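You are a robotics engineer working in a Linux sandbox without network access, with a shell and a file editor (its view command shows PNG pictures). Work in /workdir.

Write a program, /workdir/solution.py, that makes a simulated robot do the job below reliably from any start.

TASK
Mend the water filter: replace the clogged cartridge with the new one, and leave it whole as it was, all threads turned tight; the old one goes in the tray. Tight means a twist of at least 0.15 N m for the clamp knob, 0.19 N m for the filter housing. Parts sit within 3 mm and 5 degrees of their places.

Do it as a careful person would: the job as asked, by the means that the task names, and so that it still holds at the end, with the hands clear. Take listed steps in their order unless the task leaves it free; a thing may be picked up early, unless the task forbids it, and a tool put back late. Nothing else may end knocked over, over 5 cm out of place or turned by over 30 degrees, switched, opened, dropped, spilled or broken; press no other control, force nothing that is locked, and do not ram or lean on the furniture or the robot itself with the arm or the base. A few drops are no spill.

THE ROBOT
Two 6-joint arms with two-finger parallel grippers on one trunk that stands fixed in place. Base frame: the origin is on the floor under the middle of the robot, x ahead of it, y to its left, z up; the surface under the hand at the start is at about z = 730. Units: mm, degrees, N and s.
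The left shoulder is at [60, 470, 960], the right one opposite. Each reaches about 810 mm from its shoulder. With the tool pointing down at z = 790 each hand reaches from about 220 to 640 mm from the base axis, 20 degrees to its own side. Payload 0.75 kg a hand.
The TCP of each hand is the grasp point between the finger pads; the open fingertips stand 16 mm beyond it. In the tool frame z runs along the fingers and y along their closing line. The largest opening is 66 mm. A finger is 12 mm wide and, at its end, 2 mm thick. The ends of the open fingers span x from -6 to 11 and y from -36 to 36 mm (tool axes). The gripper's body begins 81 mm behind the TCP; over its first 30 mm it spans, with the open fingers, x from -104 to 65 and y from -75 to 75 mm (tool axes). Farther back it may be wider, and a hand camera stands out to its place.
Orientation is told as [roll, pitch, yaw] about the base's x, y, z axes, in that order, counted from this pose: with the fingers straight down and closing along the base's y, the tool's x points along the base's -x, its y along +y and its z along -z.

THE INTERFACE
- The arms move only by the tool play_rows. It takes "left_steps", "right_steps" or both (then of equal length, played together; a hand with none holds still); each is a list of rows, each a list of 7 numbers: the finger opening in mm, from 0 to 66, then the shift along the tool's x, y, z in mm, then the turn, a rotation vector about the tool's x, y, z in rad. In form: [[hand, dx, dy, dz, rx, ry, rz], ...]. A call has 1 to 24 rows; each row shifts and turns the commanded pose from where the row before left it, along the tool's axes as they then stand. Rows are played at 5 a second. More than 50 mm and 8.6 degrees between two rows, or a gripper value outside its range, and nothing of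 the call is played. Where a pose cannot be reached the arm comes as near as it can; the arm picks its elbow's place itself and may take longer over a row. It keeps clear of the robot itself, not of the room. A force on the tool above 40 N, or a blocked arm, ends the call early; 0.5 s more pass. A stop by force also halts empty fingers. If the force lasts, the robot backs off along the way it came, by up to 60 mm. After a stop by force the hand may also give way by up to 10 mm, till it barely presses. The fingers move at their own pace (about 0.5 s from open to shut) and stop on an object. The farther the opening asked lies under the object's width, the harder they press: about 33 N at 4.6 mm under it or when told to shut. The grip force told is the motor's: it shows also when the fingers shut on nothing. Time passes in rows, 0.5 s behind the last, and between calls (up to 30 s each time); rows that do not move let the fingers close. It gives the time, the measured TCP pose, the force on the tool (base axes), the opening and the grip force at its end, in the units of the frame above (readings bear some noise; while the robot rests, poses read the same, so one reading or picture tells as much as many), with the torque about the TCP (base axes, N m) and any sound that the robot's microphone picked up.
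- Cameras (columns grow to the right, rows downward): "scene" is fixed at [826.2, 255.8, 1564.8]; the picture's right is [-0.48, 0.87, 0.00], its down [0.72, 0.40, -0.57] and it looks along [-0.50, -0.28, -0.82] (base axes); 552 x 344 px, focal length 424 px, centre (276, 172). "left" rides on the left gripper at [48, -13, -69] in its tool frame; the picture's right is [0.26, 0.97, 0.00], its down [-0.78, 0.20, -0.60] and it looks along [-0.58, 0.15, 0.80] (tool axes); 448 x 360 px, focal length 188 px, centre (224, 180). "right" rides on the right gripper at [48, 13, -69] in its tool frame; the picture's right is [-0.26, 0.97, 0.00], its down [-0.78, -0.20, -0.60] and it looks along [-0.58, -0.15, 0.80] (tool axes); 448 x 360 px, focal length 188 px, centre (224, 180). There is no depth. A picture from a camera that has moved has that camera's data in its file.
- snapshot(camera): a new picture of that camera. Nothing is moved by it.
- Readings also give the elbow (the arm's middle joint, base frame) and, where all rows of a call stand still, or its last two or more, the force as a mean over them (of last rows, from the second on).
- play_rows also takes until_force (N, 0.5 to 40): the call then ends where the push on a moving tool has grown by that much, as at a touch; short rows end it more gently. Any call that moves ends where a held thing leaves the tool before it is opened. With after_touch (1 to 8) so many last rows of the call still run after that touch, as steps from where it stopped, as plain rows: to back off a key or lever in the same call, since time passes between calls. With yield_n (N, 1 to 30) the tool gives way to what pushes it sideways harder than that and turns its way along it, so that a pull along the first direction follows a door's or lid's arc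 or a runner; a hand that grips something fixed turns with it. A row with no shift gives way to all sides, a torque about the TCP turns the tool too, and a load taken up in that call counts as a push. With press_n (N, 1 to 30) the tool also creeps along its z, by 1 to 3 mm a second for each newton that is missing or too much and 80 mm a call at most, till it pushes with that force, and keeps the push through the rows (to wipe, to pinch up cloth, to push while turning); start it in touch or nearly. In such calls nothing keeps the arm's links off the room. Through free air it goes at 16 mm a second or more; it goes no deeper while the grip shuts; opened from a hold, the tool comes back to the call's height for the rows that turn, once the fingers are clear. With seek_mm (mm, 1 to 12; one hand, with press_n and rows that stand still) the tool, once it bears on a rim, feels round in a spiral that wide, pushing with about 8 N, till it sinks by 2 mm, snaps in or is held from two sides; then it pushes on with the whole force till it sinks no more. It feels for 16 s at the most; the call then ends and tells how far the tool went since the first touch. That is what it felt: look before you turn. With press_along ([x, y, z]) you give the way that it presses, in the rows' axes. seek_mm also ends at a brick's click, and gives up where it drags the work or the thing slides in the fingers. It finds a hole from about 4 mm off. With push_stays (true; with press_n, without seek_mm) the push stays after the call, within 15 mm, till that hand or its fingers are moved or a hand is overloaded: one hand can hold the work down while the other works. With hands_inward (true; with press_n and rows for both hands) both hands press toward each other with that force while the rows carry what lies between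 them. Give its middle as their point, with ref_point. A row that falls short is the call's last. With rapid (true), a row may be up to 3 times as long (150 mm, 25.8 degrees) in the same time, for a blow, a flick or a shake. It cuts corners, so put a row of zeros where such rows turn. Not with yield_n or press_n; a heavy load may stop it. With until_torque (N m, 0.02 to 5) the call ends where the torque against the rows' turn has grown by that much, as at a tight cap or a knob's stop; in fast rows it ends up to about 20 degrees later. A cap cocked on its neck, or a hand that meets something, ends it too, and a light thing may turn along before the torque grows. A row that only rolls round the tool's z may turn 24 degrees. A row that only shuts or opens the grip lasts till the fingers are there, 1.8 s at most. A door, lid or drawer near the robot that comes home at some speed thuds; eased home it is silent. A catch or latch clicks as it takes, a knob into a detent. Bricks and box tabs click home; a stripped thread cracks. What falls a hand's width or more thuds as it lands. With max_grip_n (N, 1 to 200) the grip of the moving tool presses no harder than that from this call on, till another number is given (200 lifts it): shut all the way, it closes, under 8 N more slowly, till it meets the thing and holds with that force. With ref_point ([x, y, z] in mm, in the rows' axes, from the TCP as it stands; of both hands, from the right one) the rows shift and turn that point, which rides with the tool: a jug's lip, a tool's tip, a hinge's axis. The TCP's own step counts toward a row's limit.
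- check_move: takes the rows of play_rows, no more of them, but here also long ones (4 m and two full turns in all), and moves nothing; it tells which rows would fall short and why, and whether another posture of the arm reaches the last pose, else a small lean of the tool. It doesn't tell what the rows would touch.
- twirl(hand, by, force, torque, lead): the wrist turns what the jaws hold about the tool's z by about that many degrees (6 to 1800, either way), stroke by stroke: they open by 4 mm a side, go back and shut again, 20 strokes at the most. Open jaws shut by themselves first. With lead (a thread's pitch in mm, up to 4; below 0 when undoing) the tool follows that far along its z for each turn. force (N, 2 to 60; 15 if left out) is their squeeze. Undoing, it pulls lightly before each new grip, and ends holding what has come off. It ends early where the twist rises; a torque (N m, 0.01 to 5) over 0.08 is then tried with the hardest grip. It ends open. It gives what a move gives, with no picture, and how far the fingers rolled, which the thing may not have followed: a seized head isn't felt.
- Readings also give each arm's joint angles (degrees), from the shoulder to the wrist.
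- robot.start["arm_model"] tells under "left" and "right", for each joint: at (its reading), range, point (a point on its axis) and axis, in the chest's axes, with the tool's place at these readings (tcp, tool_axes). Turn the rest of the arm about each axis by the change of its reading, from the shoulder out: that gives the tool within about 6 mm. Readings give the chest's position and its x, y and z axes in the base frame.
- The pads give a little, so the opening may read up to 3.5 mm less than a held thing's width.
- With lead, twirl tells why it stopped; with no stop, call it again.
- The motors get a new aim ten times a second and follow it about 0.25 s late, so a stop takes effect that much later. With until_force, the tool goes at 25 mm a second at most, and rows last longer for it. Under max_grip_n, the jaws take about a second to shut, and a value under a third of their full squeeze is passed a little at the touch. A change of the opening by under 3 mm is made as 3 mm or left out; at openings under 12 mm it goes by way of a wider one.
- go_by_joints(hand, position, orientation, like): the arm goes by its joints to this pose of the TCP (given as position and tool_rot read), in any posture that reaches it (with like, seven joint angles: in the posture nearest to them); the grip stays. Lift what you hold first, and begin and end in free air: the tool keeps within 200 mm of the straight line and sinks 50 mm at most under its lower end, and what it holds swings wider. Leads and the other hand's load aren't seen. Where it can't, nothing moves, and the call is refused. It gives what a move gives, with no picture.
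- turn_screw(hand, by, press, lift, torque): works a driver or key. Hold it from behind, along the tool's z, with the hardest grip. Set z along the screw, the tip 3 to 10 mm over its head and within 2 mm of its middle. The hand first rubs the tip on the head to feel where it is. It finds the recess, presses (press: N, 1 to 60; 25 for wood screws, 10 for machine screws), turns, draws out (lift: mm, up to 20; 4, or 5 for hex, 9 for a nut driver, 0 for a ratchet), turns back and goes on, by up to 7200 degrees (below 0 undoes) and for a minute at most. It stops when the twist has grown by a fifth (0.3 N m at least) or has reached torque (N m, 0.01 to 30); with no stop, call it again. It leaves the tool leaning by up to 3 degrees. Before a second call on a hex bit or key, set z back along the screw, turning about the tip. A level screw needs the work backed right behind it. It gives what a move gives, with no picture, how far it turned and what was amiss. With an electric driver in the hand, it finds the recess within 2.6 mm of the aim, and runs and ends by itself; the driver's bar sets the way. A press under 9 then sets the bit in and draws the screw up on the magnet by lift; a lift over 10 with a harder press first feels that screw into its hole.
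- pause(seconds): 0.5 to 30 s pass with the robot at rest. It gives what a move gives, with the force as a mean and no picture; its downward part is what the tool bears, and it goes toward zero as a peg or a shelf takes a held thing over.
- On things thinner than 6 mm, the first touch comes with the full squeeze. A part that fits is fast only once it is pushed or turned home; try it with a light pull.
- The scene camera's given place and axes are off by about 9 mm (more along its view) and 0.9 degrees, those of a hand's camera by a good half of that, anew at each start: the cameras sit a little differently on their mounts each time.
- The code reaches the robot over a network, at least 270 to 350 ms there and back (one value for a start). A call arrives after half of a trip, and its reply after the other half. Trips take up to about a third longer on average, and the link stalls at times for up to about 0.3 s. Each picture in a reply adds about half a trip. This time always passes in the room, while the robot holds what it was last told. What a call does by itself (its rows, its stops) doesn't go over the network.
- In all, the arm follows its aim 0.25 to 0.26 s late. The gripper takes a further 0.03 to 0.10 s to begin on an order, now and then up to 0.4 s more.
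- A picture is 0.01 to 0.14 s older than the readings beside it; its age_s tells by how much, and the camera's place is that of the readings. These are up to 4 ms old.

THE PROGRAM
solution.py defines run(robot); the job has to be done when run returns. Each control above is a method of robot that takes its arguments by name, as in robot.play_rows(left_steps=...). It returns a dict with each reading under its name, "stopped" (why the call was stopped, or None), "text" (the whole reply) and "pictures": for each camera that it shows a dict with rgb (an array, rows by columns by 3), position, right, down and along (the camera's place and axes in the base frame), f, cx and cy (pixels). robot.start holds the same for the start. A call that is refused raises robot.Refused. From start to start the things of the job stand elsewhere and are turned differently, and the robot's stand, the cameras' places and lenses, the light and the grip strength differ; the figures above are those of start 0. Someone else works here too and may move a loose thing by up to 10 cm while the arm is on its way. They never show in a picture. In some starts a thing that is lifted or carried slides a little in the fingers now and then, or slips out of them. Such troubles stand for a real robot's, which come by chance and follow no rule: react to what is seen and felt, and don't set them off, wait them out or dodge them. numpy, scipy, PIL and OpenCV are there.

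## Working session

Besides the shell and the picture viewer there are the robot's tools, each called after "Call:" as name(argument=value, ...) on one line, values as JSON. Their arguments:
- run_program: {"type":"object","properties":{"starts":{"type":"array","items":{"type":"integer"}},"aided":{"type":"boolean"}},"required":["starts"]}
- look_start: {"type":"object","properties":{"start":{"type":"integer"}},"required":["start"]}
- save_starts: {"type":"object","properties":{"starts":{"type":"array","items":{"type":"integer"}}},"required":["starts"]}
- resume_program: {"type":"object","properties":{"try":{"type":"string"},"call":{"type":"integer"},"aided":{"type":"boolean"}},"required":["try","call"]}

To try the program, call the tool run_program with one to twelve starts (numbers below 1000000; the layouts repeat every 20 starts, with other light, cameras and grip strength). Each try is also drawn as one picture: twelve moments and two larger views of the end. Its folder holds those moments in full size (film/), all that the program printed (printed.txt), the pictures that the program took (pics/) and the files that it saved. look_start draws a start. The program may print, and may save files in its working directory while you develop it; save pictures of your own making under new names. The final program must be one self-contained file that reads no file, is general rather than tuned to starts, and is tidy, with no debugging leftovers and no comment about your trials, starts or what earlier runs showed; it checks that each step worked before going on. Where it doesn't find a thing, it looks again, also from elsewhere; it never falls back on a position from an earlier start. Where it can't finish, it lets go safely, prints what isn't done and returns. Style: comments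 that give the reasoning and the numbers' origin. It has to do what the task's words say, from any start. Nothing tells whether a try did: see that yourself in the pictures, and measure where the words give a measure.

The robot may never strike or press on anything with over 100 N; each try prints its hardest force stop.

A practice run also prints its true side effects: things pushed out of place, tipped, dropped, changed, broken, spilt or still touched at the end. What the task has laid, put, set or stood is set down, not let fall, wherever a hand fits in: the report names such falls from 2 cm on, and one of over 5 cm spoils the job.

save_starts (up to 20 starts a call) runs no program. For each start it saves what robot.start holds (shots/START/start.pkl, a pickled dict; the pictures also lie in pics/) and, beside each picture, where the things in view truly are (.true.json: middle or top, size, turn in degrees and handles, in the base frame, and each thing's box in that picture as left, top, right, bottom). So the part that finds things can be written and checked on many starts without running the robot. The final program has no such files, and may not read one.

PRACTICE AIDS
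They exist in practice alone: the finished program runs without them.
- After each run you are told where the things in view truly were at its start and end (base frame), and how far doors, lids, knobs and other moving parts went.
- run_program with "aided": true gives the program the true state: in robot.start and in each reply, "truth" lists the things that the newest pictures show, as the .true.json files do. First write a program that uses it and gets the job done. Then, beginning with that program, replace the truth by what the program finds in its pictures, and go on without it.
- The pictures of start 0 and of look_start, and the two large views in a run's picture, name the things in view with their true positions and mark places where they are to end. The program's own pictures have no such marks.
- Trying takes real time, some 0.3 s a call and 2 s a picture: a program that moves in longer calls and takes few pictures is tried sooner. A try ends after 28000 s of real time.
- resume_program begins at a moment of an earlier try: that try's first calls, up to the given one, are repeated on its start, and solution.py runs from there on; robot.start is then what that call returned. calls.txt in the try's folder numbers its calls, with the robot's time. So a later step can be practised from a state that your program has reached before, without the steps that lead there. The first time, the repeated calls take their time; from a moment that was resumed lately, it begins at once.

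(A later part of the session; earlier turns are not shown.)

View /workdir/tmp/z.png

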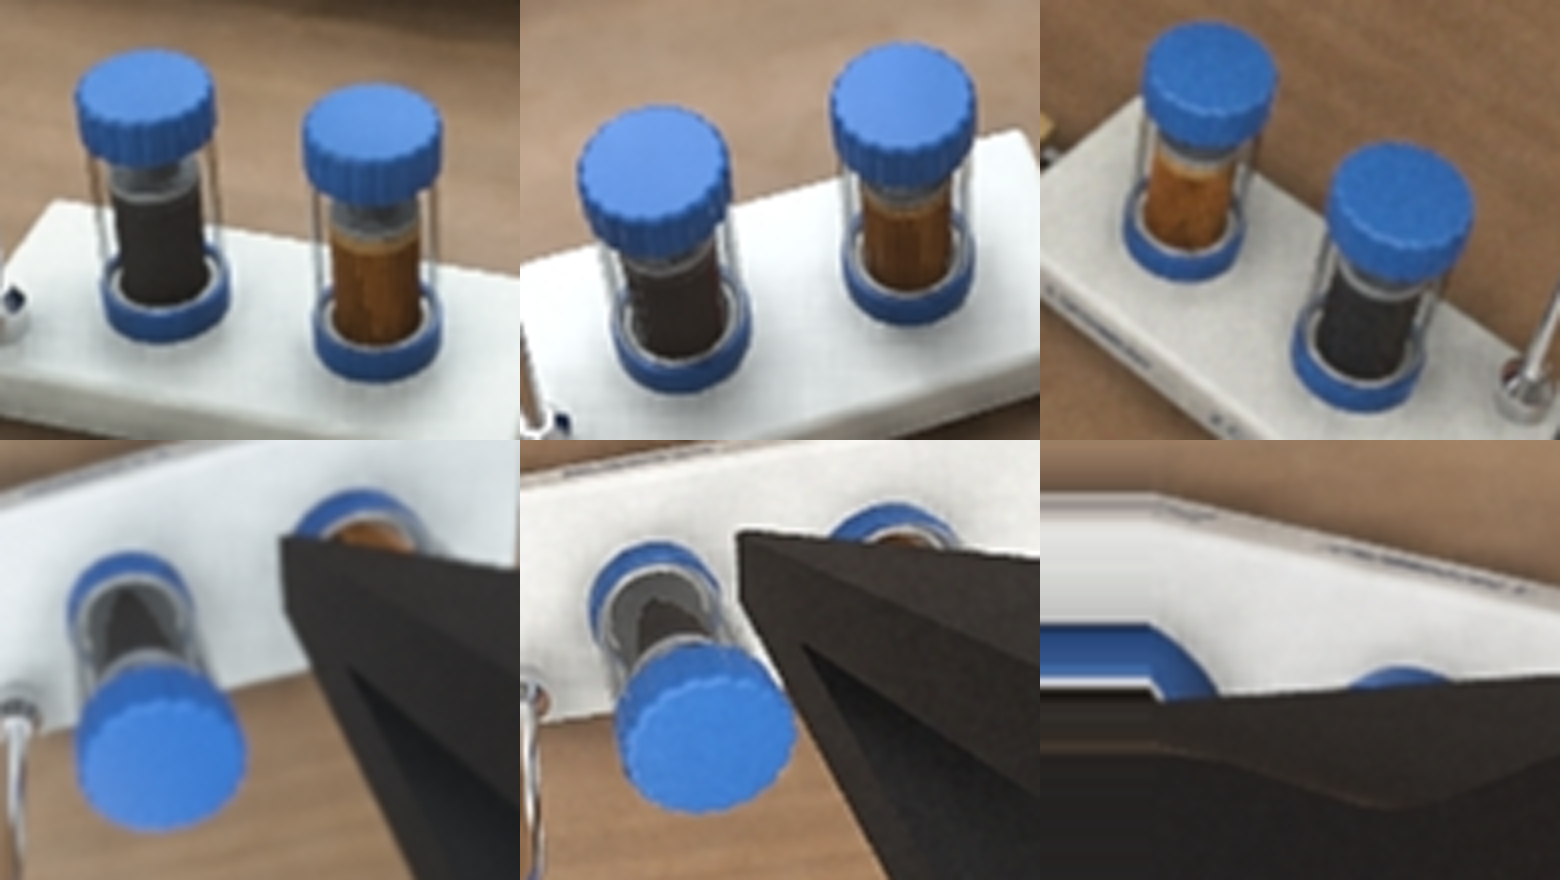

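```bash
cd /workdir
cat > lib0.py <<'E'
import numpy as np, pickle, os, json
from scipy.spatial.transform import Rotation as Rot
np.set_printoptions(precision=2, suppress=True, linewidth=200)
R0=np.diag([-1.,1,-1])
SH={'left':np.array([60,470,960.]),'right':np.array([60,-470,960.])}
def rot_of(rpy): return Rot.from_euler('xyz',rpy,degrees=True).as_matrix()@R0
def rpy_of(R): return Rot.from_matrix(R@R0).as_euler('xyz',degrees=True)
def Rz(a): return Rot.from_euler('z',a,degrees=True).as_matrix()
def lean(yaw,th): return rot_of([0,-th,yaw])
def bearing(h,p): return np.degrees(np.arctan2(p[1]-SH[h][1],p[0]-SH[h][0]))
class Dev:
    def __init__(s,robot):
        s.r=robot; s.last=robot.start; s.n=0; s.w={'left':66,'right':66}; s.log=[]
    def pose(s,h): return np.array(s.last[h+'_position'],float), rot_of(s.last[h+'_tool_rot'])
    def note(s,o,h,tag=''):
        s.last=o
        print(f"{tag:10s} t={o['clock']:.1f} p={o[h+'_position']} r={o[h+'_tool_rot']} F={o[h+'_contact_force']} T={o[h+'_wrist_torque']} w={o[h+'_gripper_width']} g={o[h+'_gripper_force']} stop={o['stopped']}", {k:v for k,v in o.items() if k not in s.r.start and k not in('truth',) and 'elbow' not in k} or '')
        return o
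    def rows(s,h,rows,tag='rows',**k):
        return s.note(s.r.play_rows(**{h+'_steps':[[float(x) for x in r] for r in rows]},**k),h,tag)
    def move(s,h,p,R=None,step=25,astep=6,tag='move',**k):
        p0,Ra=s.pose(h); R=Ra if R is None else R
        d=np.array(p,float)-p0; rv=Rot.from_matrix(Ra.T@R).as_rotvec()
        n=int(max(1,np.ceil(np.linalg.norm(d)/step),np.ceil(np.degrees(np.linalg.norm(rv))/astep)))
        rows=[[s.w[h],*((Ra@Rot.from_rotvec(rv*i/n).as_matrix()).T@d/n),*(rv/n)] for i in range(n)]
        for i in range(0,n,24):
            o=s.rows(h,rows[i:i+24],tag,**k)
            if o['stopped']: break
        return o
    def grip(s,h,w,**k):
        s.w[h]=w; return s.rows(h,[[w,0,0,0,0,0,0]],'grip',**k)
    def snap(s,c,name=None):
        o=s.r.snapshot(camera=c); s.n+=1
        pickle.dump(o,open(f"s_{name or s.n}_{c}.pkl",'wb'))
        return o
def thing(o,name,near=None):
    t=o['truth']; t=t['things'] if isinstance(t,dict) and 'things' in t else t
    ts=[x for x in t if x['name']==name]
    if near is not None: ts.sort(key=lambda x:np.linalg.norm(np.array(x['centre'][:2])-near[:2]))
    return ts[0] if ts else None
E
cat > e1.py <<'E'
def run(robot):
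    print(os.getcwd(), os.path.exists('/workdir/lib0.py'), [m for m in dir(robot) if not m.startswith('_')])
    print(type(robot.start['truth']), str(robot.start['truth'])[:600])
    d=Dev(robot); h='right'
    c=np.array(thing(robot.start,'clogged cartridge')['centre']); b=bearing(h,c)
    print(c,b)
    d.move('left',[300,300,1050],lean(0,0))
    o=d.move(h,[c[0],c[1],960],lean(b,0)); print(o['text']); print(o['pictures'].keys())
    d.move(h,[c[0],c[1],960],lean(b,0))
    d.move(h,[c[0],c[1],960],lean(b,0))
    o=d.snap(h); print(o['text'], o.keys()); d.snap('scene')
    d.rows(h,[[66,0,0,0,0,0,0]])
    for k in range(3): d.rows(h,[[66,0,2,0,0,0,0]])
    for k in range(3): d.rows(h,[[66,0,-2,0,0,0,0]])
    for k in range(3): d.rows(h,[[66,2,0,0,0,0,0]])
    for k in range(3): d.rows(h,[[66,-2,0,0,0,0,0]])
    for k in range(3): d.rows(h,[[66,0,0,2,0,0,0]])
    for k in range(3): d.rows(h,[[66,0,0,-2,0,0,0]])
    d.move(h,[c[0],c[1],915],lean(b,0)); d.move(h,[c[0],c[1],915],lean(b,0)); d.snap(h); d.snap('scene')
    d.move(h,[c[0],c[1],915],lean(b,20)); d.move(h,[c[0],c[1],915],lean(b,20)); d.snap(h); d.snap('scene')
    cl=c+[-110,110,30]
    d.move('left',[cl[0],cl[1],950],lean(-45,60));d.move('left',[cl[0],cl[1],900],lean(-45,80)); d.snap('left'); d.snap('scene')
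    d.move('left',[cl[0],cl[1],980],lean(-45,80)); d.snap('left')
E
cat lib0.py e1.py > solution.py
```

```text
(no output)
```

Call:
run_program(starts=[5], aided=true)

```text
start 5: the program ran to its end; ended at 44 s after 39 calls; force stops 0; side effects: none; picture: runs/002_start5/film.png
truly, at the start (base frame, mm): water filter base middle [483.0, -227.0, 828.0], turned -92.0 degrees; new cartridge middle [475.0, 20.0, 774.0], turned -90.0 degrees; seal plate middle [486.0, -150.0, 844.0], turned -92.0 degrees; carbon block middle [482.0, -250.0, 800.0], turned -92.0 degrees; seal plate middle [482.0, -250.0, 844.0], turned -92.0 degrees; filter housing middle [486.0, -150.0, 824.0], turned -92.0 degrees; filter housing middle [482.0, -250.0, 824.0], turned -92.0 degrees; clogged cartridge middle [486.0, -150.0, 800.0], turned -92.0 degrees; filter scrap top [498.0, 185.0, 734.0], turned -89.0 degrees; cartridge board middle [475.0, 20.0, 734.0], turned -90.0 degrees; tray middle [498.0, 185.0, 746.0], turned -89.0 degrees
truly, at the end (base frame, mm): water filter base middle [483.0, -227.0, 828.0], turned -92.0 degrees; new cartridge middle [475.0, 20.0, 774.0], turned -90.0 degrees; seal plate middle [486.0, -150.0, 844.0], turned -92.0 degrees; carbon block middle [482.0, -250.0, 800.0], turned -92.0 degrees; seal plate middle [482.0, -250.0, 844.0], turned -92.0 degrees; clamp knob middle [486.0, -150.0, 861.0], turned -92.0 degrees; filter housing middle [486.0, -150.0, 824.0], turned -92.0 degrees; clamp knob middle [482.0, -250.0, 861.0], turned -92.0 degrees; filter housing middle [482.0, -250.0, 824.0], turned -92.0 degrees; clogged cartridge middle [486.0, -150.0, 800.0], turned -92.0 degrees; filter scrap top [498.0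, 185.0, 734.0], turned -89.0 degrees; cartridge board middle [475.0, 20.0, 734.0], turned -90.0 degrees; tray middle [498.0, 185.0, 746.0], turned -89.0 degrees
.1, 0.6, 37.2] F=[-2.1, -2.1, -0.4] T=[0.0, 0.08, 0.03] w=66.0 g=0.1 stop=None {"right joints allow a turn about the tool's z of": [170.0, -170.0]}
rows       t=23.9 p=[486.5, -151.5, 955.6] r=[0.1, 0.4, 37.2] F=[1.7, 1.8, 2.0] T=[-0.1, 0.13, 0.03] w=66.0 g=0.2 stop=None {"right joints allow a turn about the tool's z of": [170.0, -170.0]}
rows       t=25.0 p=[486.2, -151.9, 952.6] r=[0.1, 0.4, 37.2] F=[4.0, 3.0, 2.5] T=[-0.12, 0.15, -0.02] w=66.0 g=0.1 stop=None {"right joints allow a turn about the tool's z of": [170.0, -170.0]}
rows       t=26.0 p=[486.2, -151.9, 952.4] r=[0.1, 0.4, 37.2] F=[-2.1, -2.1, -0.2] T=[0.14, -0.12, 0.02] w=66.0 g=0.0 stop=None {"right joints allow a turn about the tool's z of": [170.0, -170.0]}
rows       t=27.1 p=[486.0, -151.8, 954.8] r=[0.1, 0.5, 37.2] F=[-7.5, -5.9, -2.5] T=[0.13, -0.14, 0.01] w=66.0 g=0.1 stop=None {"right joints allow a turn about the tool's z of": [170.0, -170.0]}
rows       t=28.1 p=[485.8, -152.0, 955.0] r=[0.1, 0.6, 37.2] F=[-7.5, -5.5, -3.1] T=[0.12, -0.11, -0.04] w=66.0 g=0.0 stop=None {"right joints allow a turn about the tool's z of": [170.0, -170.0]}
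move       t=29.3 p=[488.1, -150.6, 926.3] r=[-0.1, -0.7, 37.1] F=[1.0, 1.0, 2.7] T=[-0.05, 0.16, 0.03] w=66.0 g=0.1 stop=None {"right joints allow a turn about the tool's z of": [170.0, -170.0]}
move       t=30.3 p=[486.7, -150.4, 914.3] r=[-0.1, -0.2, 36.7] F=[1.3, 0.4, 3.0] T=[-0.1, 0.15, 0.03] w=66.0 g=0.1 stop=None {"right joints allow a turn about the tool's z of": [170.0, -170.0]}
move       t=33.0 p=[485.0, -152.0, 895.9] r=[-0.1, -17.6, 36.9] F=[8.4, 3.8, 0.2] T=[-0.2, 0.04, 0.02] w=66.0 g=0.0 stop=None {"right joints allow a turn about the tool's z of": [170.0, -170.0]}
move       t=34.0 p=[485.1, -149.1, 912.4] r=[0.1, -19.8, 36.9] F=[5.0, 3.5, -2.0] T=[-0.05, -0.01, 0.06] w=66.0 g=0.0 stop=None {"right joints allow a turn about the tool's z of": [170.0, -170.0]}
move       t=39.0 p=[377.9, -36.8, 953.1] r=[0.9, -60.1, -45.4] F=[-3.6, 6.7, 1.5] T=[0.05, -0.02, 0.13] w=66.0 g=0.0 stop=None {"left joints allow a turn about the tool's z of": [270.0, -70.0]}
move       t=40.7 p=[377.9, -43.7, 905.2] r=[-1.1, -80.1, -44.0] F=[1.1, -1.3, 2.5] T=[0.11, 0.11, -0.02] w=66.0 g=0.1 stop=None {"left joints allow a turn about the tool's z of": [330.0, -10.0]}
move       t=43.1 p=[375.1, -39.1, 956.0] r=[4.4, -78.5, -49.4] F=[1.8, -3.2, -4.5] T=[-0.1, -0.11, 0.03] w=66.0 g=0.0 stop=None {"left joints allow a turn about the tool's z of": [330.0, -20.0]}
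```

```bash
cd /workdir; ls runs/002_start5 runs/002_start5/pics runs/002_start5/film; sed 's/{"right joints.*//' runs/002_start5/printed.txt | cut -c1-260 | head -70; head -5 runs/002_start5/calls.txt | cut -c1-200
```

```text
runs/002_start5:
calls.txt
film
film.png
pics
printed.txt
s_1_right.pkl
s_2_scene.pkl
s_3_right.pkl
s_4_scene.pkl
s_5_right.pkl
s_6_scene.pkl
s_7_left.pkl
s_8_scene.pkl
s_9_left.pkl
solution.py

runs/002_start5/film:
00_0s.png
01_5s.png
02_8s.png
03_14s.png
04_19s.png
05_24s.png
06_29s.png
07_31s.png
08_35s.png
09_41s.png
10_41s.png
11_44s.png

runs/002_start5/pics:
000_left.json
000_left.png
000_right.json
000_right.png
000_scene.json
000_scene.png
006_right.json
006_right.png
007_scene.json
007_scene.png
033_right.json
033_right.png
034_scene.json
034_scene.png
037_right.json
037_right.png
038_scene.json
038_scene.png
042_left.json
042_left.png
043_scene.json
043_scene.png
045_left.json
045_left.png
/workdir/runs/002_start5 True ['Refused', 'start']
<class 'list'> [{'name': 'water filter base', 'centre': [483.0, -227.0, 828.0], 'size': [328.0, 120.0, 196.0], 'yaw': -92.0, 'tilt': 0, 'foot_top_z': [730.0, 926.0]}, {'name': 'new cartridge', 'centre': [475.0, 20.0, 774.0], 'size': [40.0, 40.0, 72.0], 'yaw': 
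[ 486. -150.  800.] 36.912912487246885
move       t=2.7 p=[302.6, 297.7, 1047.4] r=[-0.3, 0.2, -0.1] F=[5.4, -4.2, 2.4] T=[-0.09, -0.15, 0.01] w=66.0 g=0.1 stop=None {"left joints allow a turn about the tool's z of": [210.0, -140.0]}
move       t=5.3 p=[485.3, -148.2, 961.9] r=[0.1, -0.2, 36.7] F=[-8.9, -7.8, -3.3] T=[0.15, -0.07, -0.01] w=66.0 g=0.0 stop=None 
clock: 5.3
left_position: [302.0, 299.1, 1047.4]
left_tool_rot: [-0.4, 0.3, -0.1]
left_contact_force: [5.1, -3.9, 0.6]
left_wrist_torque: [-0.06, -0.15, 0.02]
left_gripper_width: 66.0
left_gripper_force: 0.0
left_joint angles: [34.9, -11.8, 0.0, 105.4, 0.5, 86.5, 34.7]
left_elbow: [57.9, 471.9, 1266.0]
right_position: [485.3, -148.2, 961.9]
right_tool_rot: [0.1, -0.2, 36.7]
right_contact_force: [-8.9, -7.8, -3.3]
right_wrist_torque: [0.15, -0.07, -0.01]
right_gripper_width: 66.0
right_gripper_force: 0.0
right_joint angles: [37.1, 38.4, 0.0, 51.0, 0.1, 90.5, 0.3]
right_elbow: [246.1, -330.0, 1157.8]
right joints allow a turn about the tool's z of: [170.0, -170.0]
chest position: [-0.1, 0.0, 960.1]
chest axes: [[1.0, 0.0, 0.0], [0.0, 1.0, 0.0], [0.0, 0.0, 1.0]]
dict_keys([])
move       t=6.3 p=[486.7, -149.2, 959.1] r=[0.0, -0.1, 36.8] F=[2.9, 2.7, 2.8] T=[-0.14, 0.18, -0.03] w=66.0 g=0.0 stop=None 
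move       t=7.4 p=[487.2, -151.0, 959.0] r=[0.1, 0.2, 37.2] F=[-3.2, -2.8, -0.8] T=[0.08, -0.19, -0.04] w=66.0 g=0.0 stop=None 
taken dict_keys(['stopped', 'text', 'taken', 'truth', 'pictures'])
rows       t=9.4 p=[487.2, -151.1, 958.9] r=[0.1, 0.2, 37.2] F=[-2.8, -1.4, -1.0] T=[0.06, -0.17, -0.02] w=66.0 g=0.0 stop=None {'left_mean force': [4.36, -3.61, 0.66], 'right_mean force': [-2.83, -2.11, -0.68], "right joints allow a turn about the tool's z of
rows       t=10.5 p=[487.1, -151.1, 958.8] r=[0.1, 0.2, 37.2] F=[-1.7, -0.8, 0.0] T=[0.06, -0.04, 0.03] w=66.0 g=0.1 stop=None 
rows       t=11.5 p=[485.5, -149.3, 958.8] r=[0.1, 0.2, 37.2] F=[2.2, 2.0, 2.1] T=[0.02, 0.04, 0.02] w=66.0 g=0.1 stop=None 
rows       t=12.5 p=[484.3, -147.6, 958.5] r=[0.1, 0.3, 37.3] F=[3.3, 2.5, 1.6] T=[-0.03, 0.04, 0.0] w=66.0 g=0.2 stop=None 
rows       t=13.5 p=[484.2, -147.5, 958.3] r=[0.1, 0.3, 37.3] F=[1.0, 1.1, 1.2] T=[-0.01, 0.08, -0.02] w=66.0 g=0.0 stop=None 
rows       t=14.6 p=[484.5, -148.7, 958.2] r=[0.1, 0.3, 37.2] F=[3.1, 3.3, 3.1] T=[-0.01, 0.06, -0.02] w=66.0 g=0.0 stop=None 
rows       t=15.7 p=[486.3, -150.7, 957.9] r=[0.1, 0.4, 37.2] F=[0.7, 0.9, 2.4] T=[-0.04, 0.1, -0.05] w=66.0 g=0.1 stop=None 
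rows       t=16.7 p=[484.9, -152.2, 953.6] r=[0.1, 0.8, 37.2] F=[6.2, 5.3, 2.2] T=[-0.07, 0.19, -0.02] w=66.0 g=0.0 stop=None 
rows       t=17.7 p=[483.6, -153.5, 948.9] r=[0.1, 1.4, 37.2] F=[8.2, 6.0, 2.0] T=[-0.08, 0.14, -0.03] w=66.0 g=0.1 stop=None 
rows       t=18.8 p=[481.9, -155.0, 944.3] r=[0.1, 1.9, 37.2] F=[10.4, 8.3, 2.8] T=[-0.1, 0.19, -0.02] w=66.0 g=0.1 stop=None 
rows       t=19.8 p=[482.0, -154.9, 944.5] r=[0.1, 1.8, 37.2] F=[-1.7, -1.0, -3.9] T=[0.12, -0.14, 0.0] w=66.0 g=0.1 stop=None 
rows       t=20.8 p=[484.1, -153.2, 950.9] r=[0.1, 1.1, 37.2] F=[-5.3, -3.9, -2.9] T=[0.14, -0.15, -0.04] w=66.0 g=0.0 stop=None 
rows       t=21.8 p=[485.9, -151.9, 955.2] r=[0.1, 0.6, 37.2] F=[-7.3, -5.3, -2.5] T=[0.12, -0.18, 0.0] w=66.0 g=0.0 stop=None 
rows       t=22.9 p=[485.9, -151.9, 955.6] r=[0.1, 0.6, 37.2] F=[-2.1, -2.1, -0.4] T=[0.0, 0.08, 0.03] w=66.0 g=0.1 stop=None 
rows       t=23.9 p=[486.5, -151.5, 955.6] r=[0.1, 0.4, 37.2] F=[1.7, 1.8, 2.0] T=[-0.1, 0.13, 0.03] w=66.0 g=0.2 stop=None 
rows       t=25.0 p=[486.2, -151.9, 952.6] r=[0.1, 0.4, 37.2] F=[4.0, 3.0, 2.5] T=[-0.12, 0.15, -0.02] w=66.0 g=0.1 stop=None 
rows       t=26.0 p=[486.2, -151.9, 952.4] r=[0.1, 0.4, 37.2] F=[-2.1, -2.1, -0.2] T=[0.14, -0.12, 0.02] w=66.0 g=0.0 stop=None 
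rows       t=27.1 p=[486.0, -151.8, 954.8] r=[0.1, 0.5, 37.2] F=[-7.5, -5.9, -2.5] T=[0.13, -0.14, 0.01] w=66.0 g=0.1 stop=None 
rows       t=28.1 p=[485.8, -152.0, 955.0] r=[0.1, 0.6, 37.2] F=[-7.5, -5.5, -3.1] T=[0.12, -0.11, -0.04] w=66.0 g=0.0 stop=None 
move       t=29.3 p=[488.1, -150.6, 926.3] r=[-0.1, -0.7, 37.1] F=[1.0, 1.0, 2.7] T=[-0.05, 0.16, 0.03] w=66.0 g=0.1 stop=None 
move       t=30.3 p=[486.7, -150.4, 914.3] r=[-0.1, -0.2, 36.7] F=[1.3, 0.4, 3.0] T=[-0.1, 0.15, 0.03] w=66.0 g=0.1 stop=None 
move       t=33.0 p=[485.0, -152.0, 895.9] r=[-0.1, -17.6, 36.9] F=[8.4, 3.8, 0.2] T=[-0.2, 0.04, 0.02] w=66.0 g=0.0 stop=None 
move       t=34.0 p=[485.1, -149.1, 912.4] r=[0.1, -19.8, 36.9] F=[5.0, 3.5, -2.0] T=[-0.05, -0.01, 0.06] w=66.0 g=0.0 stop=None 
move       t=39.0 p=[377.9, -36.8, 953.1] r=[0.9, -60.1, -45.4] F=[-3.6, 6.7, 1.5] T=[0.05, -0.02, 0.13] w=66.0 g=0.0 stop=None {"left joints allow a turn about the tool's z of": [270.0, -70.0]}
move       t=40.7 p=[377.9, -43.7, 905.2] r=[-1.1, -80.1, -44.0] F=[1.1, -1.3, 2.5] T=[0.11, 0.11, -0.02] w=66.0 g=0.1 stop=None {"left joints allow a turn about the tool's z of": [330.0, -10.0]}
move       t=43.1 p=[375.1, -39.1, 956.0] r=[4.4, -78.5, -49.4] F=[1.8, -3.2, -4.5] T=[-0.1, -0.11, 0.03] w=66.0 g=0.0 stop=None {"left joints allow a turn about the tool's z of": [330.0, -20.0]}
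1 2.7 s play_rows
2 5.3 s play_rows
3 6.3 s play_rows
4 7.4 s play_rows
5 7.7 s snapshot
```

View /workdir/runs/002_start5/film.png

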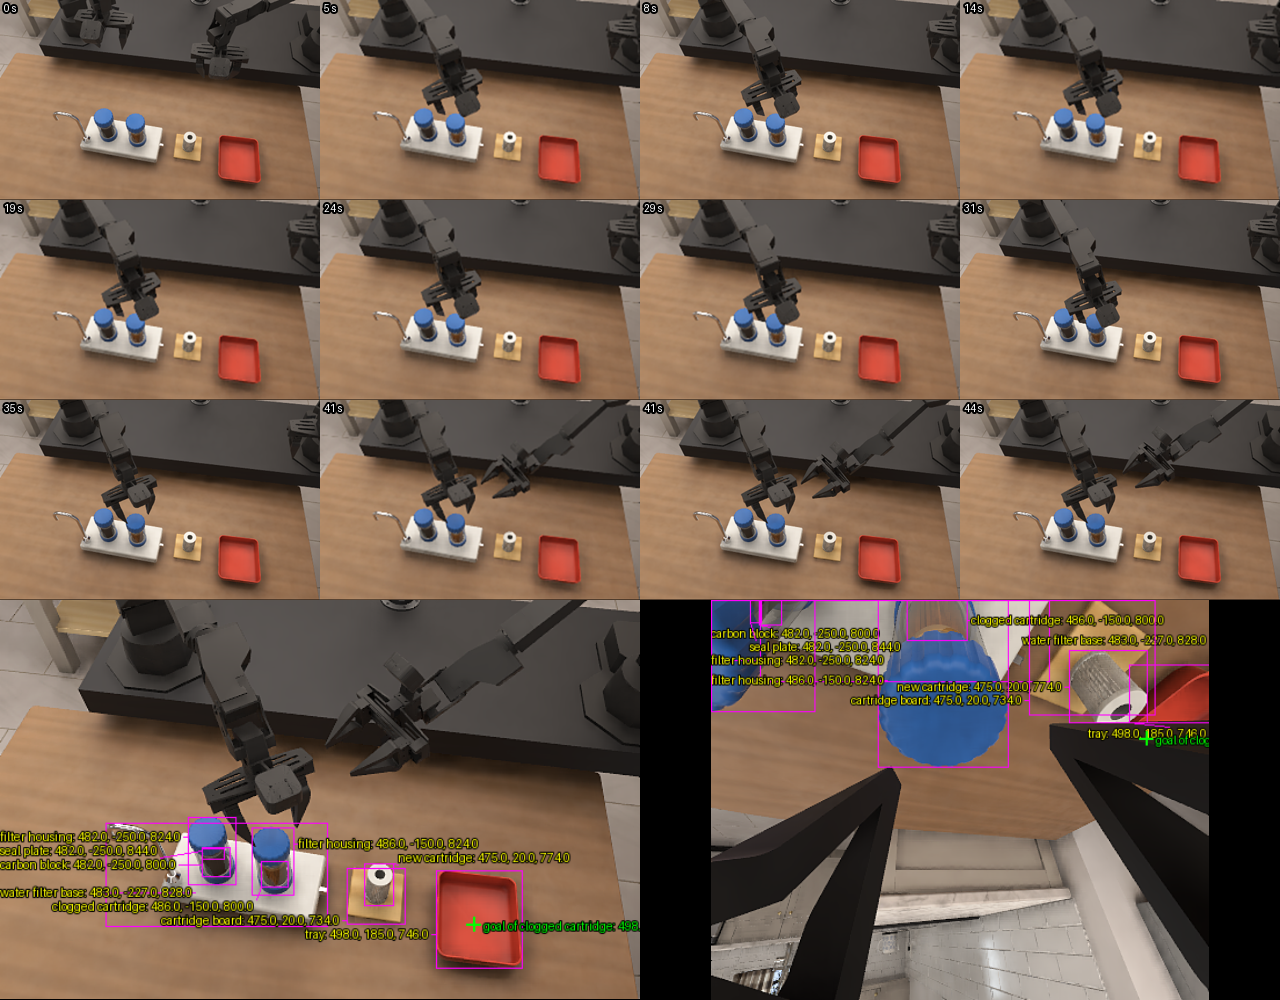

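```bash
cd /workdir
python3 -c "
import cv2, numpy as np
d='runs/002_start5/pics/'
ims=[cv2.resize(cv2.imread(d+n+'.png'),None,fx=1.7,fy=1.7,interpolation=cv2.INTER_CUBIC) for n in ['006_right','033_right','042_left','045_left']]
cv2.imwrite('tmp/z.png',np.vstack([np.hstack(ims[:2]),np.hstack(ims[2:])]))
import pickle
o=pickle.load(open('runs/002_start5/s_7_left.pkl','rb'))
print([t for t in o['truth'] if 'knob' in t['name']])
"
```

```text
[{'name': 'clamp knob', 'centre': [486.0, -150.0, 861.0], 'size': [27.0, 27.0, 19.0], 'yaw': -92.0, 'tilt': 0, 'foot_top_z': [852.0, 871.0]}, {'name': 'clamp knob', 'centre': [482.0, -250.0, 861.0], 'size': [27.0, 27.0, 19.0], 'yaw': -92.0, 'tilt': 0, 'foot_top_z': [852.0, 871.0]}]
```

View /workdir/tmp/z.png

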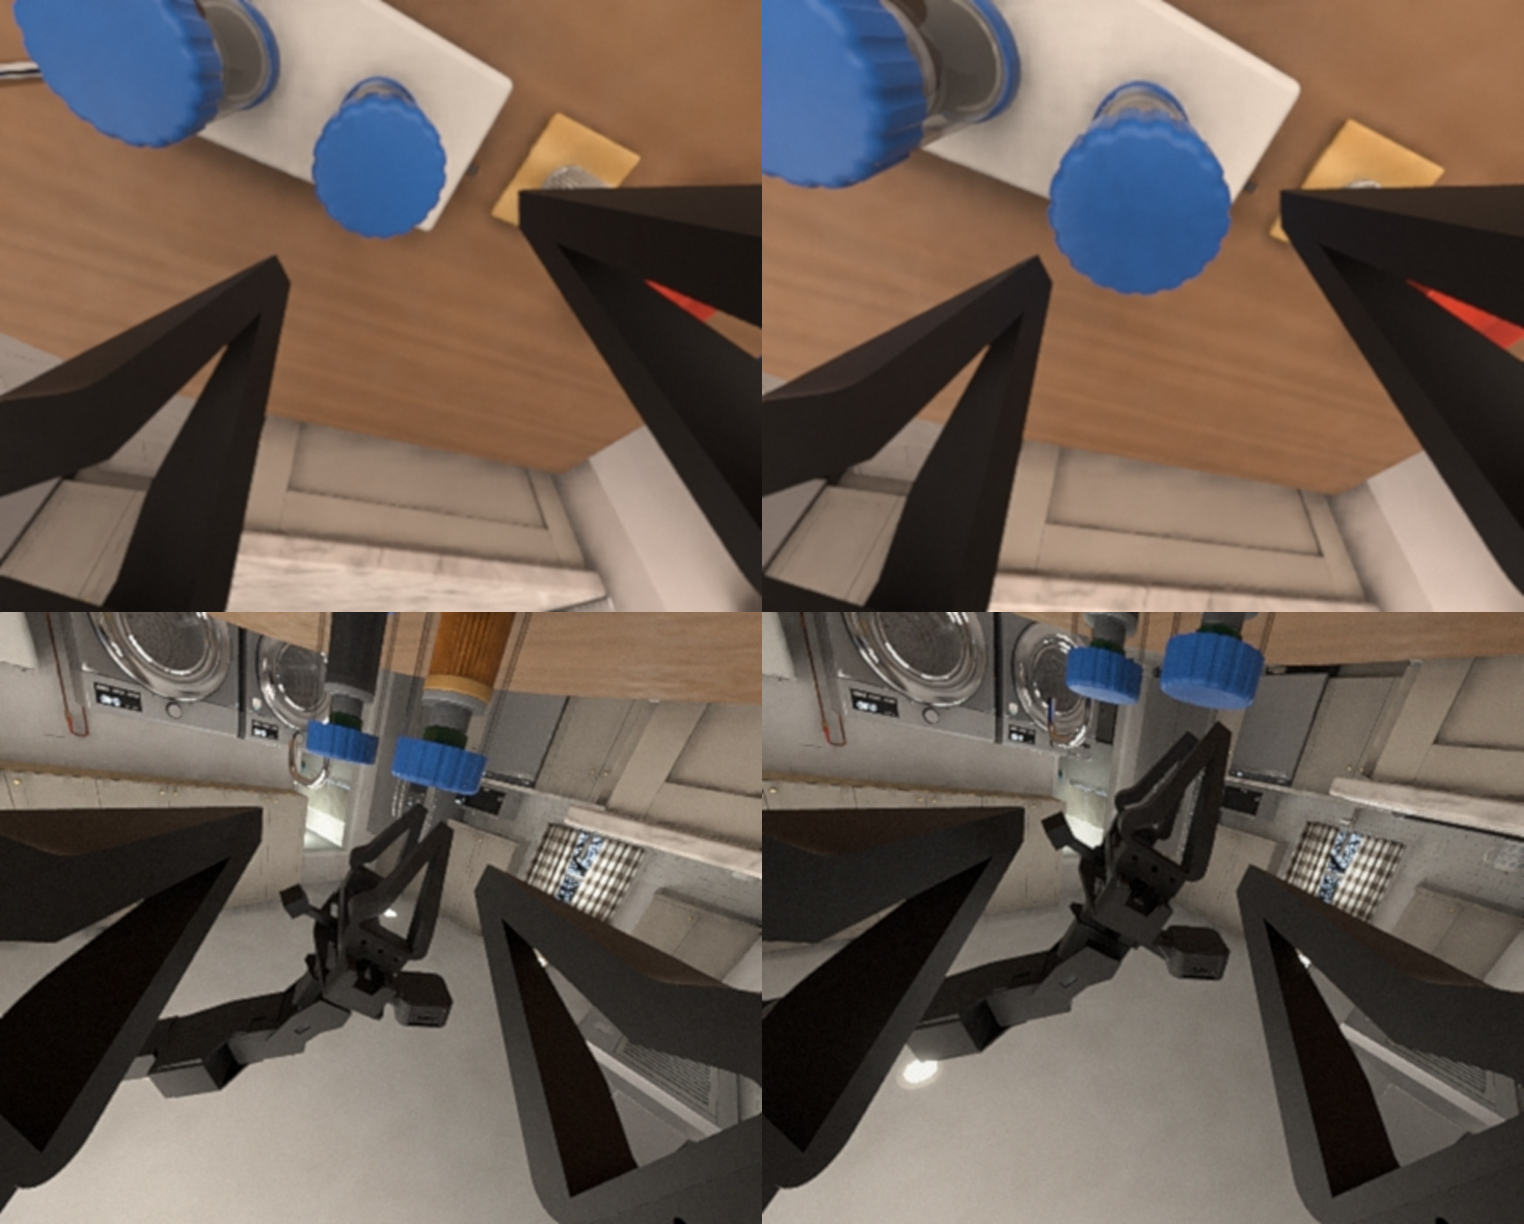

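```bash
cd /workdir
cat > kin.py <<'E'
import numpy as np
from scipy.spatial.transform import Rotation as Rot
JO=[0,1,3,4,5,6]
class Kin:
    def __init__(s,start,h):
        m=start['arm_model'][h]; c=np.array(start['chest position'])
        s.q0=np.array(m['at'])[JO]; s.pt=np.array(m['point'])[JO]+c; a=np.array(m['axis'])[JO]; s.ax=a/np.linalg.norm(a,axis=1)[:,None]
        s.tcp=np.array(m['tcp'])+c; s.R=Rot.from_matrix(np.array(m['tool_axes']).T).as_matrix()
    def fk(s,q,jac=False):
        R=np.eye(3); t=np.zeros(3); A=[];P=[]
        for i in range(6):
            A.append(R@s.ax[i]); P.append(R@s.pt[i]+t)
            Ri=Rot.from_rotvec(s.ax[i]*np.radians(q[i]-s.q0[i])).as_matrix()
            t=t+R@(s.pt[i]-Ri@s.pt[i]); R=R@Ri
        p=R@s.tcp+t
        if not jac: return p,R@s.R
        A=np.array(A);P=np.array(P)
        return p,R@s.R,np.vstack([np.cross(A,p-P).T,A.T])
    def ik(s,p,R,q):
        q=np.array(q,float)
        for _ in range(30):
            pp,RR,J=s.fk(q,True)
            e=np.r_[p-pp,Rot.from_matrix(R@RR.T).as_rotvec()]
            d=np.degrees(np.linalg.solve(J,e)); q+=d*min(1,15/max(abs(d).max(),1e-9))
            if abs(d).max()<1e-4: break
        return q
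E
python3 - <<'E'
s=open('/workdir/lib0.py').read()
s=s.replace('''        print(f"{tag:10s}''','''        s.log.append(dict(tag=tag,h=h,args=s.args,o={k:v for k,v in o.items() if k!='pictures'})); s.args=None; pickle.dump(s.log,open('log.pkl','wb'))
        s.say(f"{len(s.log)} {tag:8s}''')
s=s.replace('''stop={o['stopped']}", {k:v for k,v in o.items() if k not in s.r.start and k not in('truth',) and 'elbow' not in k} or '')''','''{o['stopped'] or ''} "+str({k:v for k,v in o.items() if k not in s.r.start and k not in('truth',) and 'elbow' not in k and 'allow' not in k and 'mean' not in k} or ''))''')
s=s.replace('''s.log=[]''','''s.log=[]; s.args=None; pickle.dump(robot.start,open('start.pkl','wb'))
    def say(s,*a): print(*a,file=open('out.txt','a'))''')
s=s.replace('''        return s.note(s.r.play_rows(''','''        s.args=(np.array(rows),k)
        return s.note(s.r.play_rows(''')
s=s.replace('''        pickle.dump(o,open(f"s_{name or s.n}_{c}.pkl",'wb'))''','''        o['last']={k:v for k,v in s.last.items() if k!='pictures'}
        pickle.dump(o,open(f"s_{s.n:03d}_{c}.pkl",'wb'))''')
open('/workdir/lib0.py','w').write(s)
E
cat > e2.py <<'E'
def run(robot):
    d=Dev(robot); h='right'; rng=np.random.default_rng(1)
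    c=np.array(thing(robot.start,'clogged cartridge')['centre']); b=bearing(h,c)
    far=np.linalg.norm((c-SH[h])[:2]); u=Rz(b)@[1,0,0]
    d.move('left',[300,300,1050],lean(0,0))
    for back,z,th,yaw in [(60,990,0,0),(60,960,0,40),(60,960,0,-40),(60,960,0,-80),(90,960,0,80),(30,950,10,0),(0,950,20,0),(0,940,20,40),(0,940,20,-40),(0,930,15,0),(0,1000,25,0),(120,1000,0,0),(120,1000,-15,0),(50,940,5,0)]:
        p=c-u*back; p[2]=z
        R=lean(b+yaw,th) if yaw==0 or th>0 else lean(b+yaw,0)
        d.move(h,p,R); d.rows(h,[[66,0,0,0,0,0,0]]*3,'still'); d.snap(h)
    d.move(h,p+[0,0,20],lean(b,15))
    for k in range(40):
        s=rng.choice([1,3,8])
        d.rows(h,[[66,*(rng.normal(size=3)*s*.7),*(rng.normal(size=3)*s*.003)]],'rand')
        if k%8==7: d.rows(h,[[66,0,0,0,0,0,0]]*10,'still'); d.snap(h); d.move(h,p+[0,0,20],lean(b,15))
    for w in [50,35,20,0]:
        d.grip(h,w); d.snap(h)
E
cat lib0.py e2.py > solution.py
```

```text
(no output)
```

Call:
run_program(starts=[4,5,8], aided=true)

```text
start 4: the program ran to its end; ended at 135 s after 108 calls; force stops 0; side effects: none; picture: runs/003_start4/film.png
truly, at the start (base frame, mm): water filter base middle [490.0, -105.0, 828.0], turned -90.0 degrees; new cartridge middle [475.0, 120.0, 774.0], turned -90.0 degrees; seal plate middle [490.0, -28.0, 844.0], turned -90.0 degrees; carbon block middle [490.0, -128.0, 800.0], turned -90.0 degrees; seal plate middle [490.0, -128.0, 844.0], turned -90.0 degrees; filter housing middle [490.0, -28.0, 824.0], turned -90.0 degrees; filter housing middle [490.0, -128.0, 824.0], turned -90.0 degrees; clogged cartridge middle [490.0, -28.0, 800.0], turned -90.0 degrees; filter scrap top [500.0, 290.0, 734.0], turned -94.0 degrees; cartridge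 board middle [475.0, 120.0, 734.0], turned -90.0 degrees; tray middle [500.0, 290.0, 746.0], turned -94.0 degrees
truly, at the end (base frame, mm): water filter base middle [490.0, -105.0, 828.0], turned -90.0 degrees; new cartridge middle [475.0, 120.0, 774.0], turned -90.0 degrees; seal plate middle [490.0, -28.0, 844.0], turned -90.0 degrees; carbon block middle [490.0, -128.0, 800.0], turned -90.0 degrees; seal plate middle [490.0, -128.0, 844.0], turned -90.0 degrees; filter housing middle [490.0, -28.0, 824.0], turned -90.0 degrees; filter housing middle [490.0, -128.0, 824.0], turned -90.0 degrees; clogged cartridge middle [490.0, -28.0, 800.0], turned -90.0 degrees; filter scrap top [500.0, 290.0, 734.0], turned -94.0 degrees; cartridge board middle [475.0, 120.0, 734.0], turned -90.0 degrees; tray middle [500.0, 290.0, 746.0], turned -94.0 degrees

start 5: the program ran to its end; ended at 139 s after 108 calls; force stops 0; side effects: none; picture: runs/003_start5/film.png
truly, at the start (base frame, mm): water filter base middle [483.0, -227.0, 828.0], turned -92.0 degrees; new cartridge middle [475.0, 20.0, 774.0], turned -90.0 degrees; seal plate middle [486.0, -150.0, 844.0], turned -92.0 degrees; carbon block middle [482.0, -250.0, 800.0], turned -92.0 degrees; seal plate middle [482.0, -250.0, 844.0], turned -92.0 degrees; filter housing middle [486.0, -150.0, 824.0], turned -92.0 degrees; filter housing middle [482.0, -250.0, 824.0], turned -92.0 degrees; clogged cartridge middle [486.0, -150.0, 800.0], turned -92.0 degrees; filter scrap top [498.0, 185.0, 734.0], turned -89.0 degrees; cartridge board middle [475.0, 20.0, 734.0], turned -90.0 degrees; tray middle [498.0, 185.0, 746.0], turned -89.0 degrees
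truly, at the end (base frame, mm): water filter base middle [483.0, -227.0, 828.0], turned -92.0 degrees; new cartridge middle [475.0, 20.0, 774.0], turned -90.0 degrees; seal plate middle [486.0, -150.0, 844.0], turned -92.0 degrees; carbon block middle [482.0, -250.0, 800.0], turned -92.0 degrees; seal plate middle [482.0, -250.0, 844.0], turned -92.0 degrees; filter housing middle [486.0, -150.0, 824.0], turned -92.0 degrees; filter housing middle [482.0, -250.0, 824.0], turned -92.0 degrees; clogged cartridge middle [486.0, -150.0, 800.0], turned -92.0 degrees; filter scrap top [498.0, 185.0, 734.0], turned -89.0 degrees; cartridge board middle [475.0, 20.0, 734.0], turned -90.0 degrees; tray middle [498.0, 185.0, 746.0], turned -89.0 degrees

start 8: the program ran to its end; ended at 134 s after 108 calls; force stops 0; side effects: none; picture: runs/003_start8/film.png
truly, at the start (base frame, mm): water filter base middle [534.0, -196.0, 828.0], turned -92.0 degrees; new cartridge middle [525.0, 70.0, 774.0], turned -90.0 degrees; seal plate middle [537.0, -119.0, 844.0], turned -92.0 degrees; carbon block middle [533.0, -219.0, 800.0], turned -92.0 degrees; seal plate middle [533.0, -219.0, 844.0], turned -92.0 degrees; filter housing middle [537.0, -119.0, 824.0], turned -92.0 degrees; filter housing middle [533.0, -219.0, 824.0], turned -92.0 degrees; clogged cartridge middle [537.0, -119.0, 800.0], turned -92.0 degrees; filter scrap top [548.0, 241.0, 734.0], turned -90.0 degrees; cartridge board middle [525.0, 70.0, 734.0], turned -90.0 degrees; tray middle [548.0, 241.0, 746.0], turned -90.0 degrees
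truly, at the end (base frame, mm): water filter base middle [534.0, -196.0, 828.0], turned -92.0 degrees; new cartridge middle [525.0, 70.0, 774.0], turned -90.0 degrees; seal plate middle [537.0, -119.0, 844.0], turned -92.0 degrees; carbon block middle [533.0, -219.0, 800.0], turned -92.0 degrees; seal plate middle [533.0, -219.0, 844.0], turned -92.0 degrees; filter housing middle [537.0, -119.0, 824.0], turned -92.0 degrees; filter housing middle [533.0, -219.0, 824.0], turned -92.0 degrees; clogged cartridge middle [537.0, -119.0, 800.0], turned -92.0 degrees; filter scrap top [548.0, 241.0, 734.0], turned -90.0 degrees; cartridge board middle [525.0, 70.0, 734.0], turned -90.0 degrees; tray middle [548.0, 241.0, 746.0], turned -90.0 degrees
```

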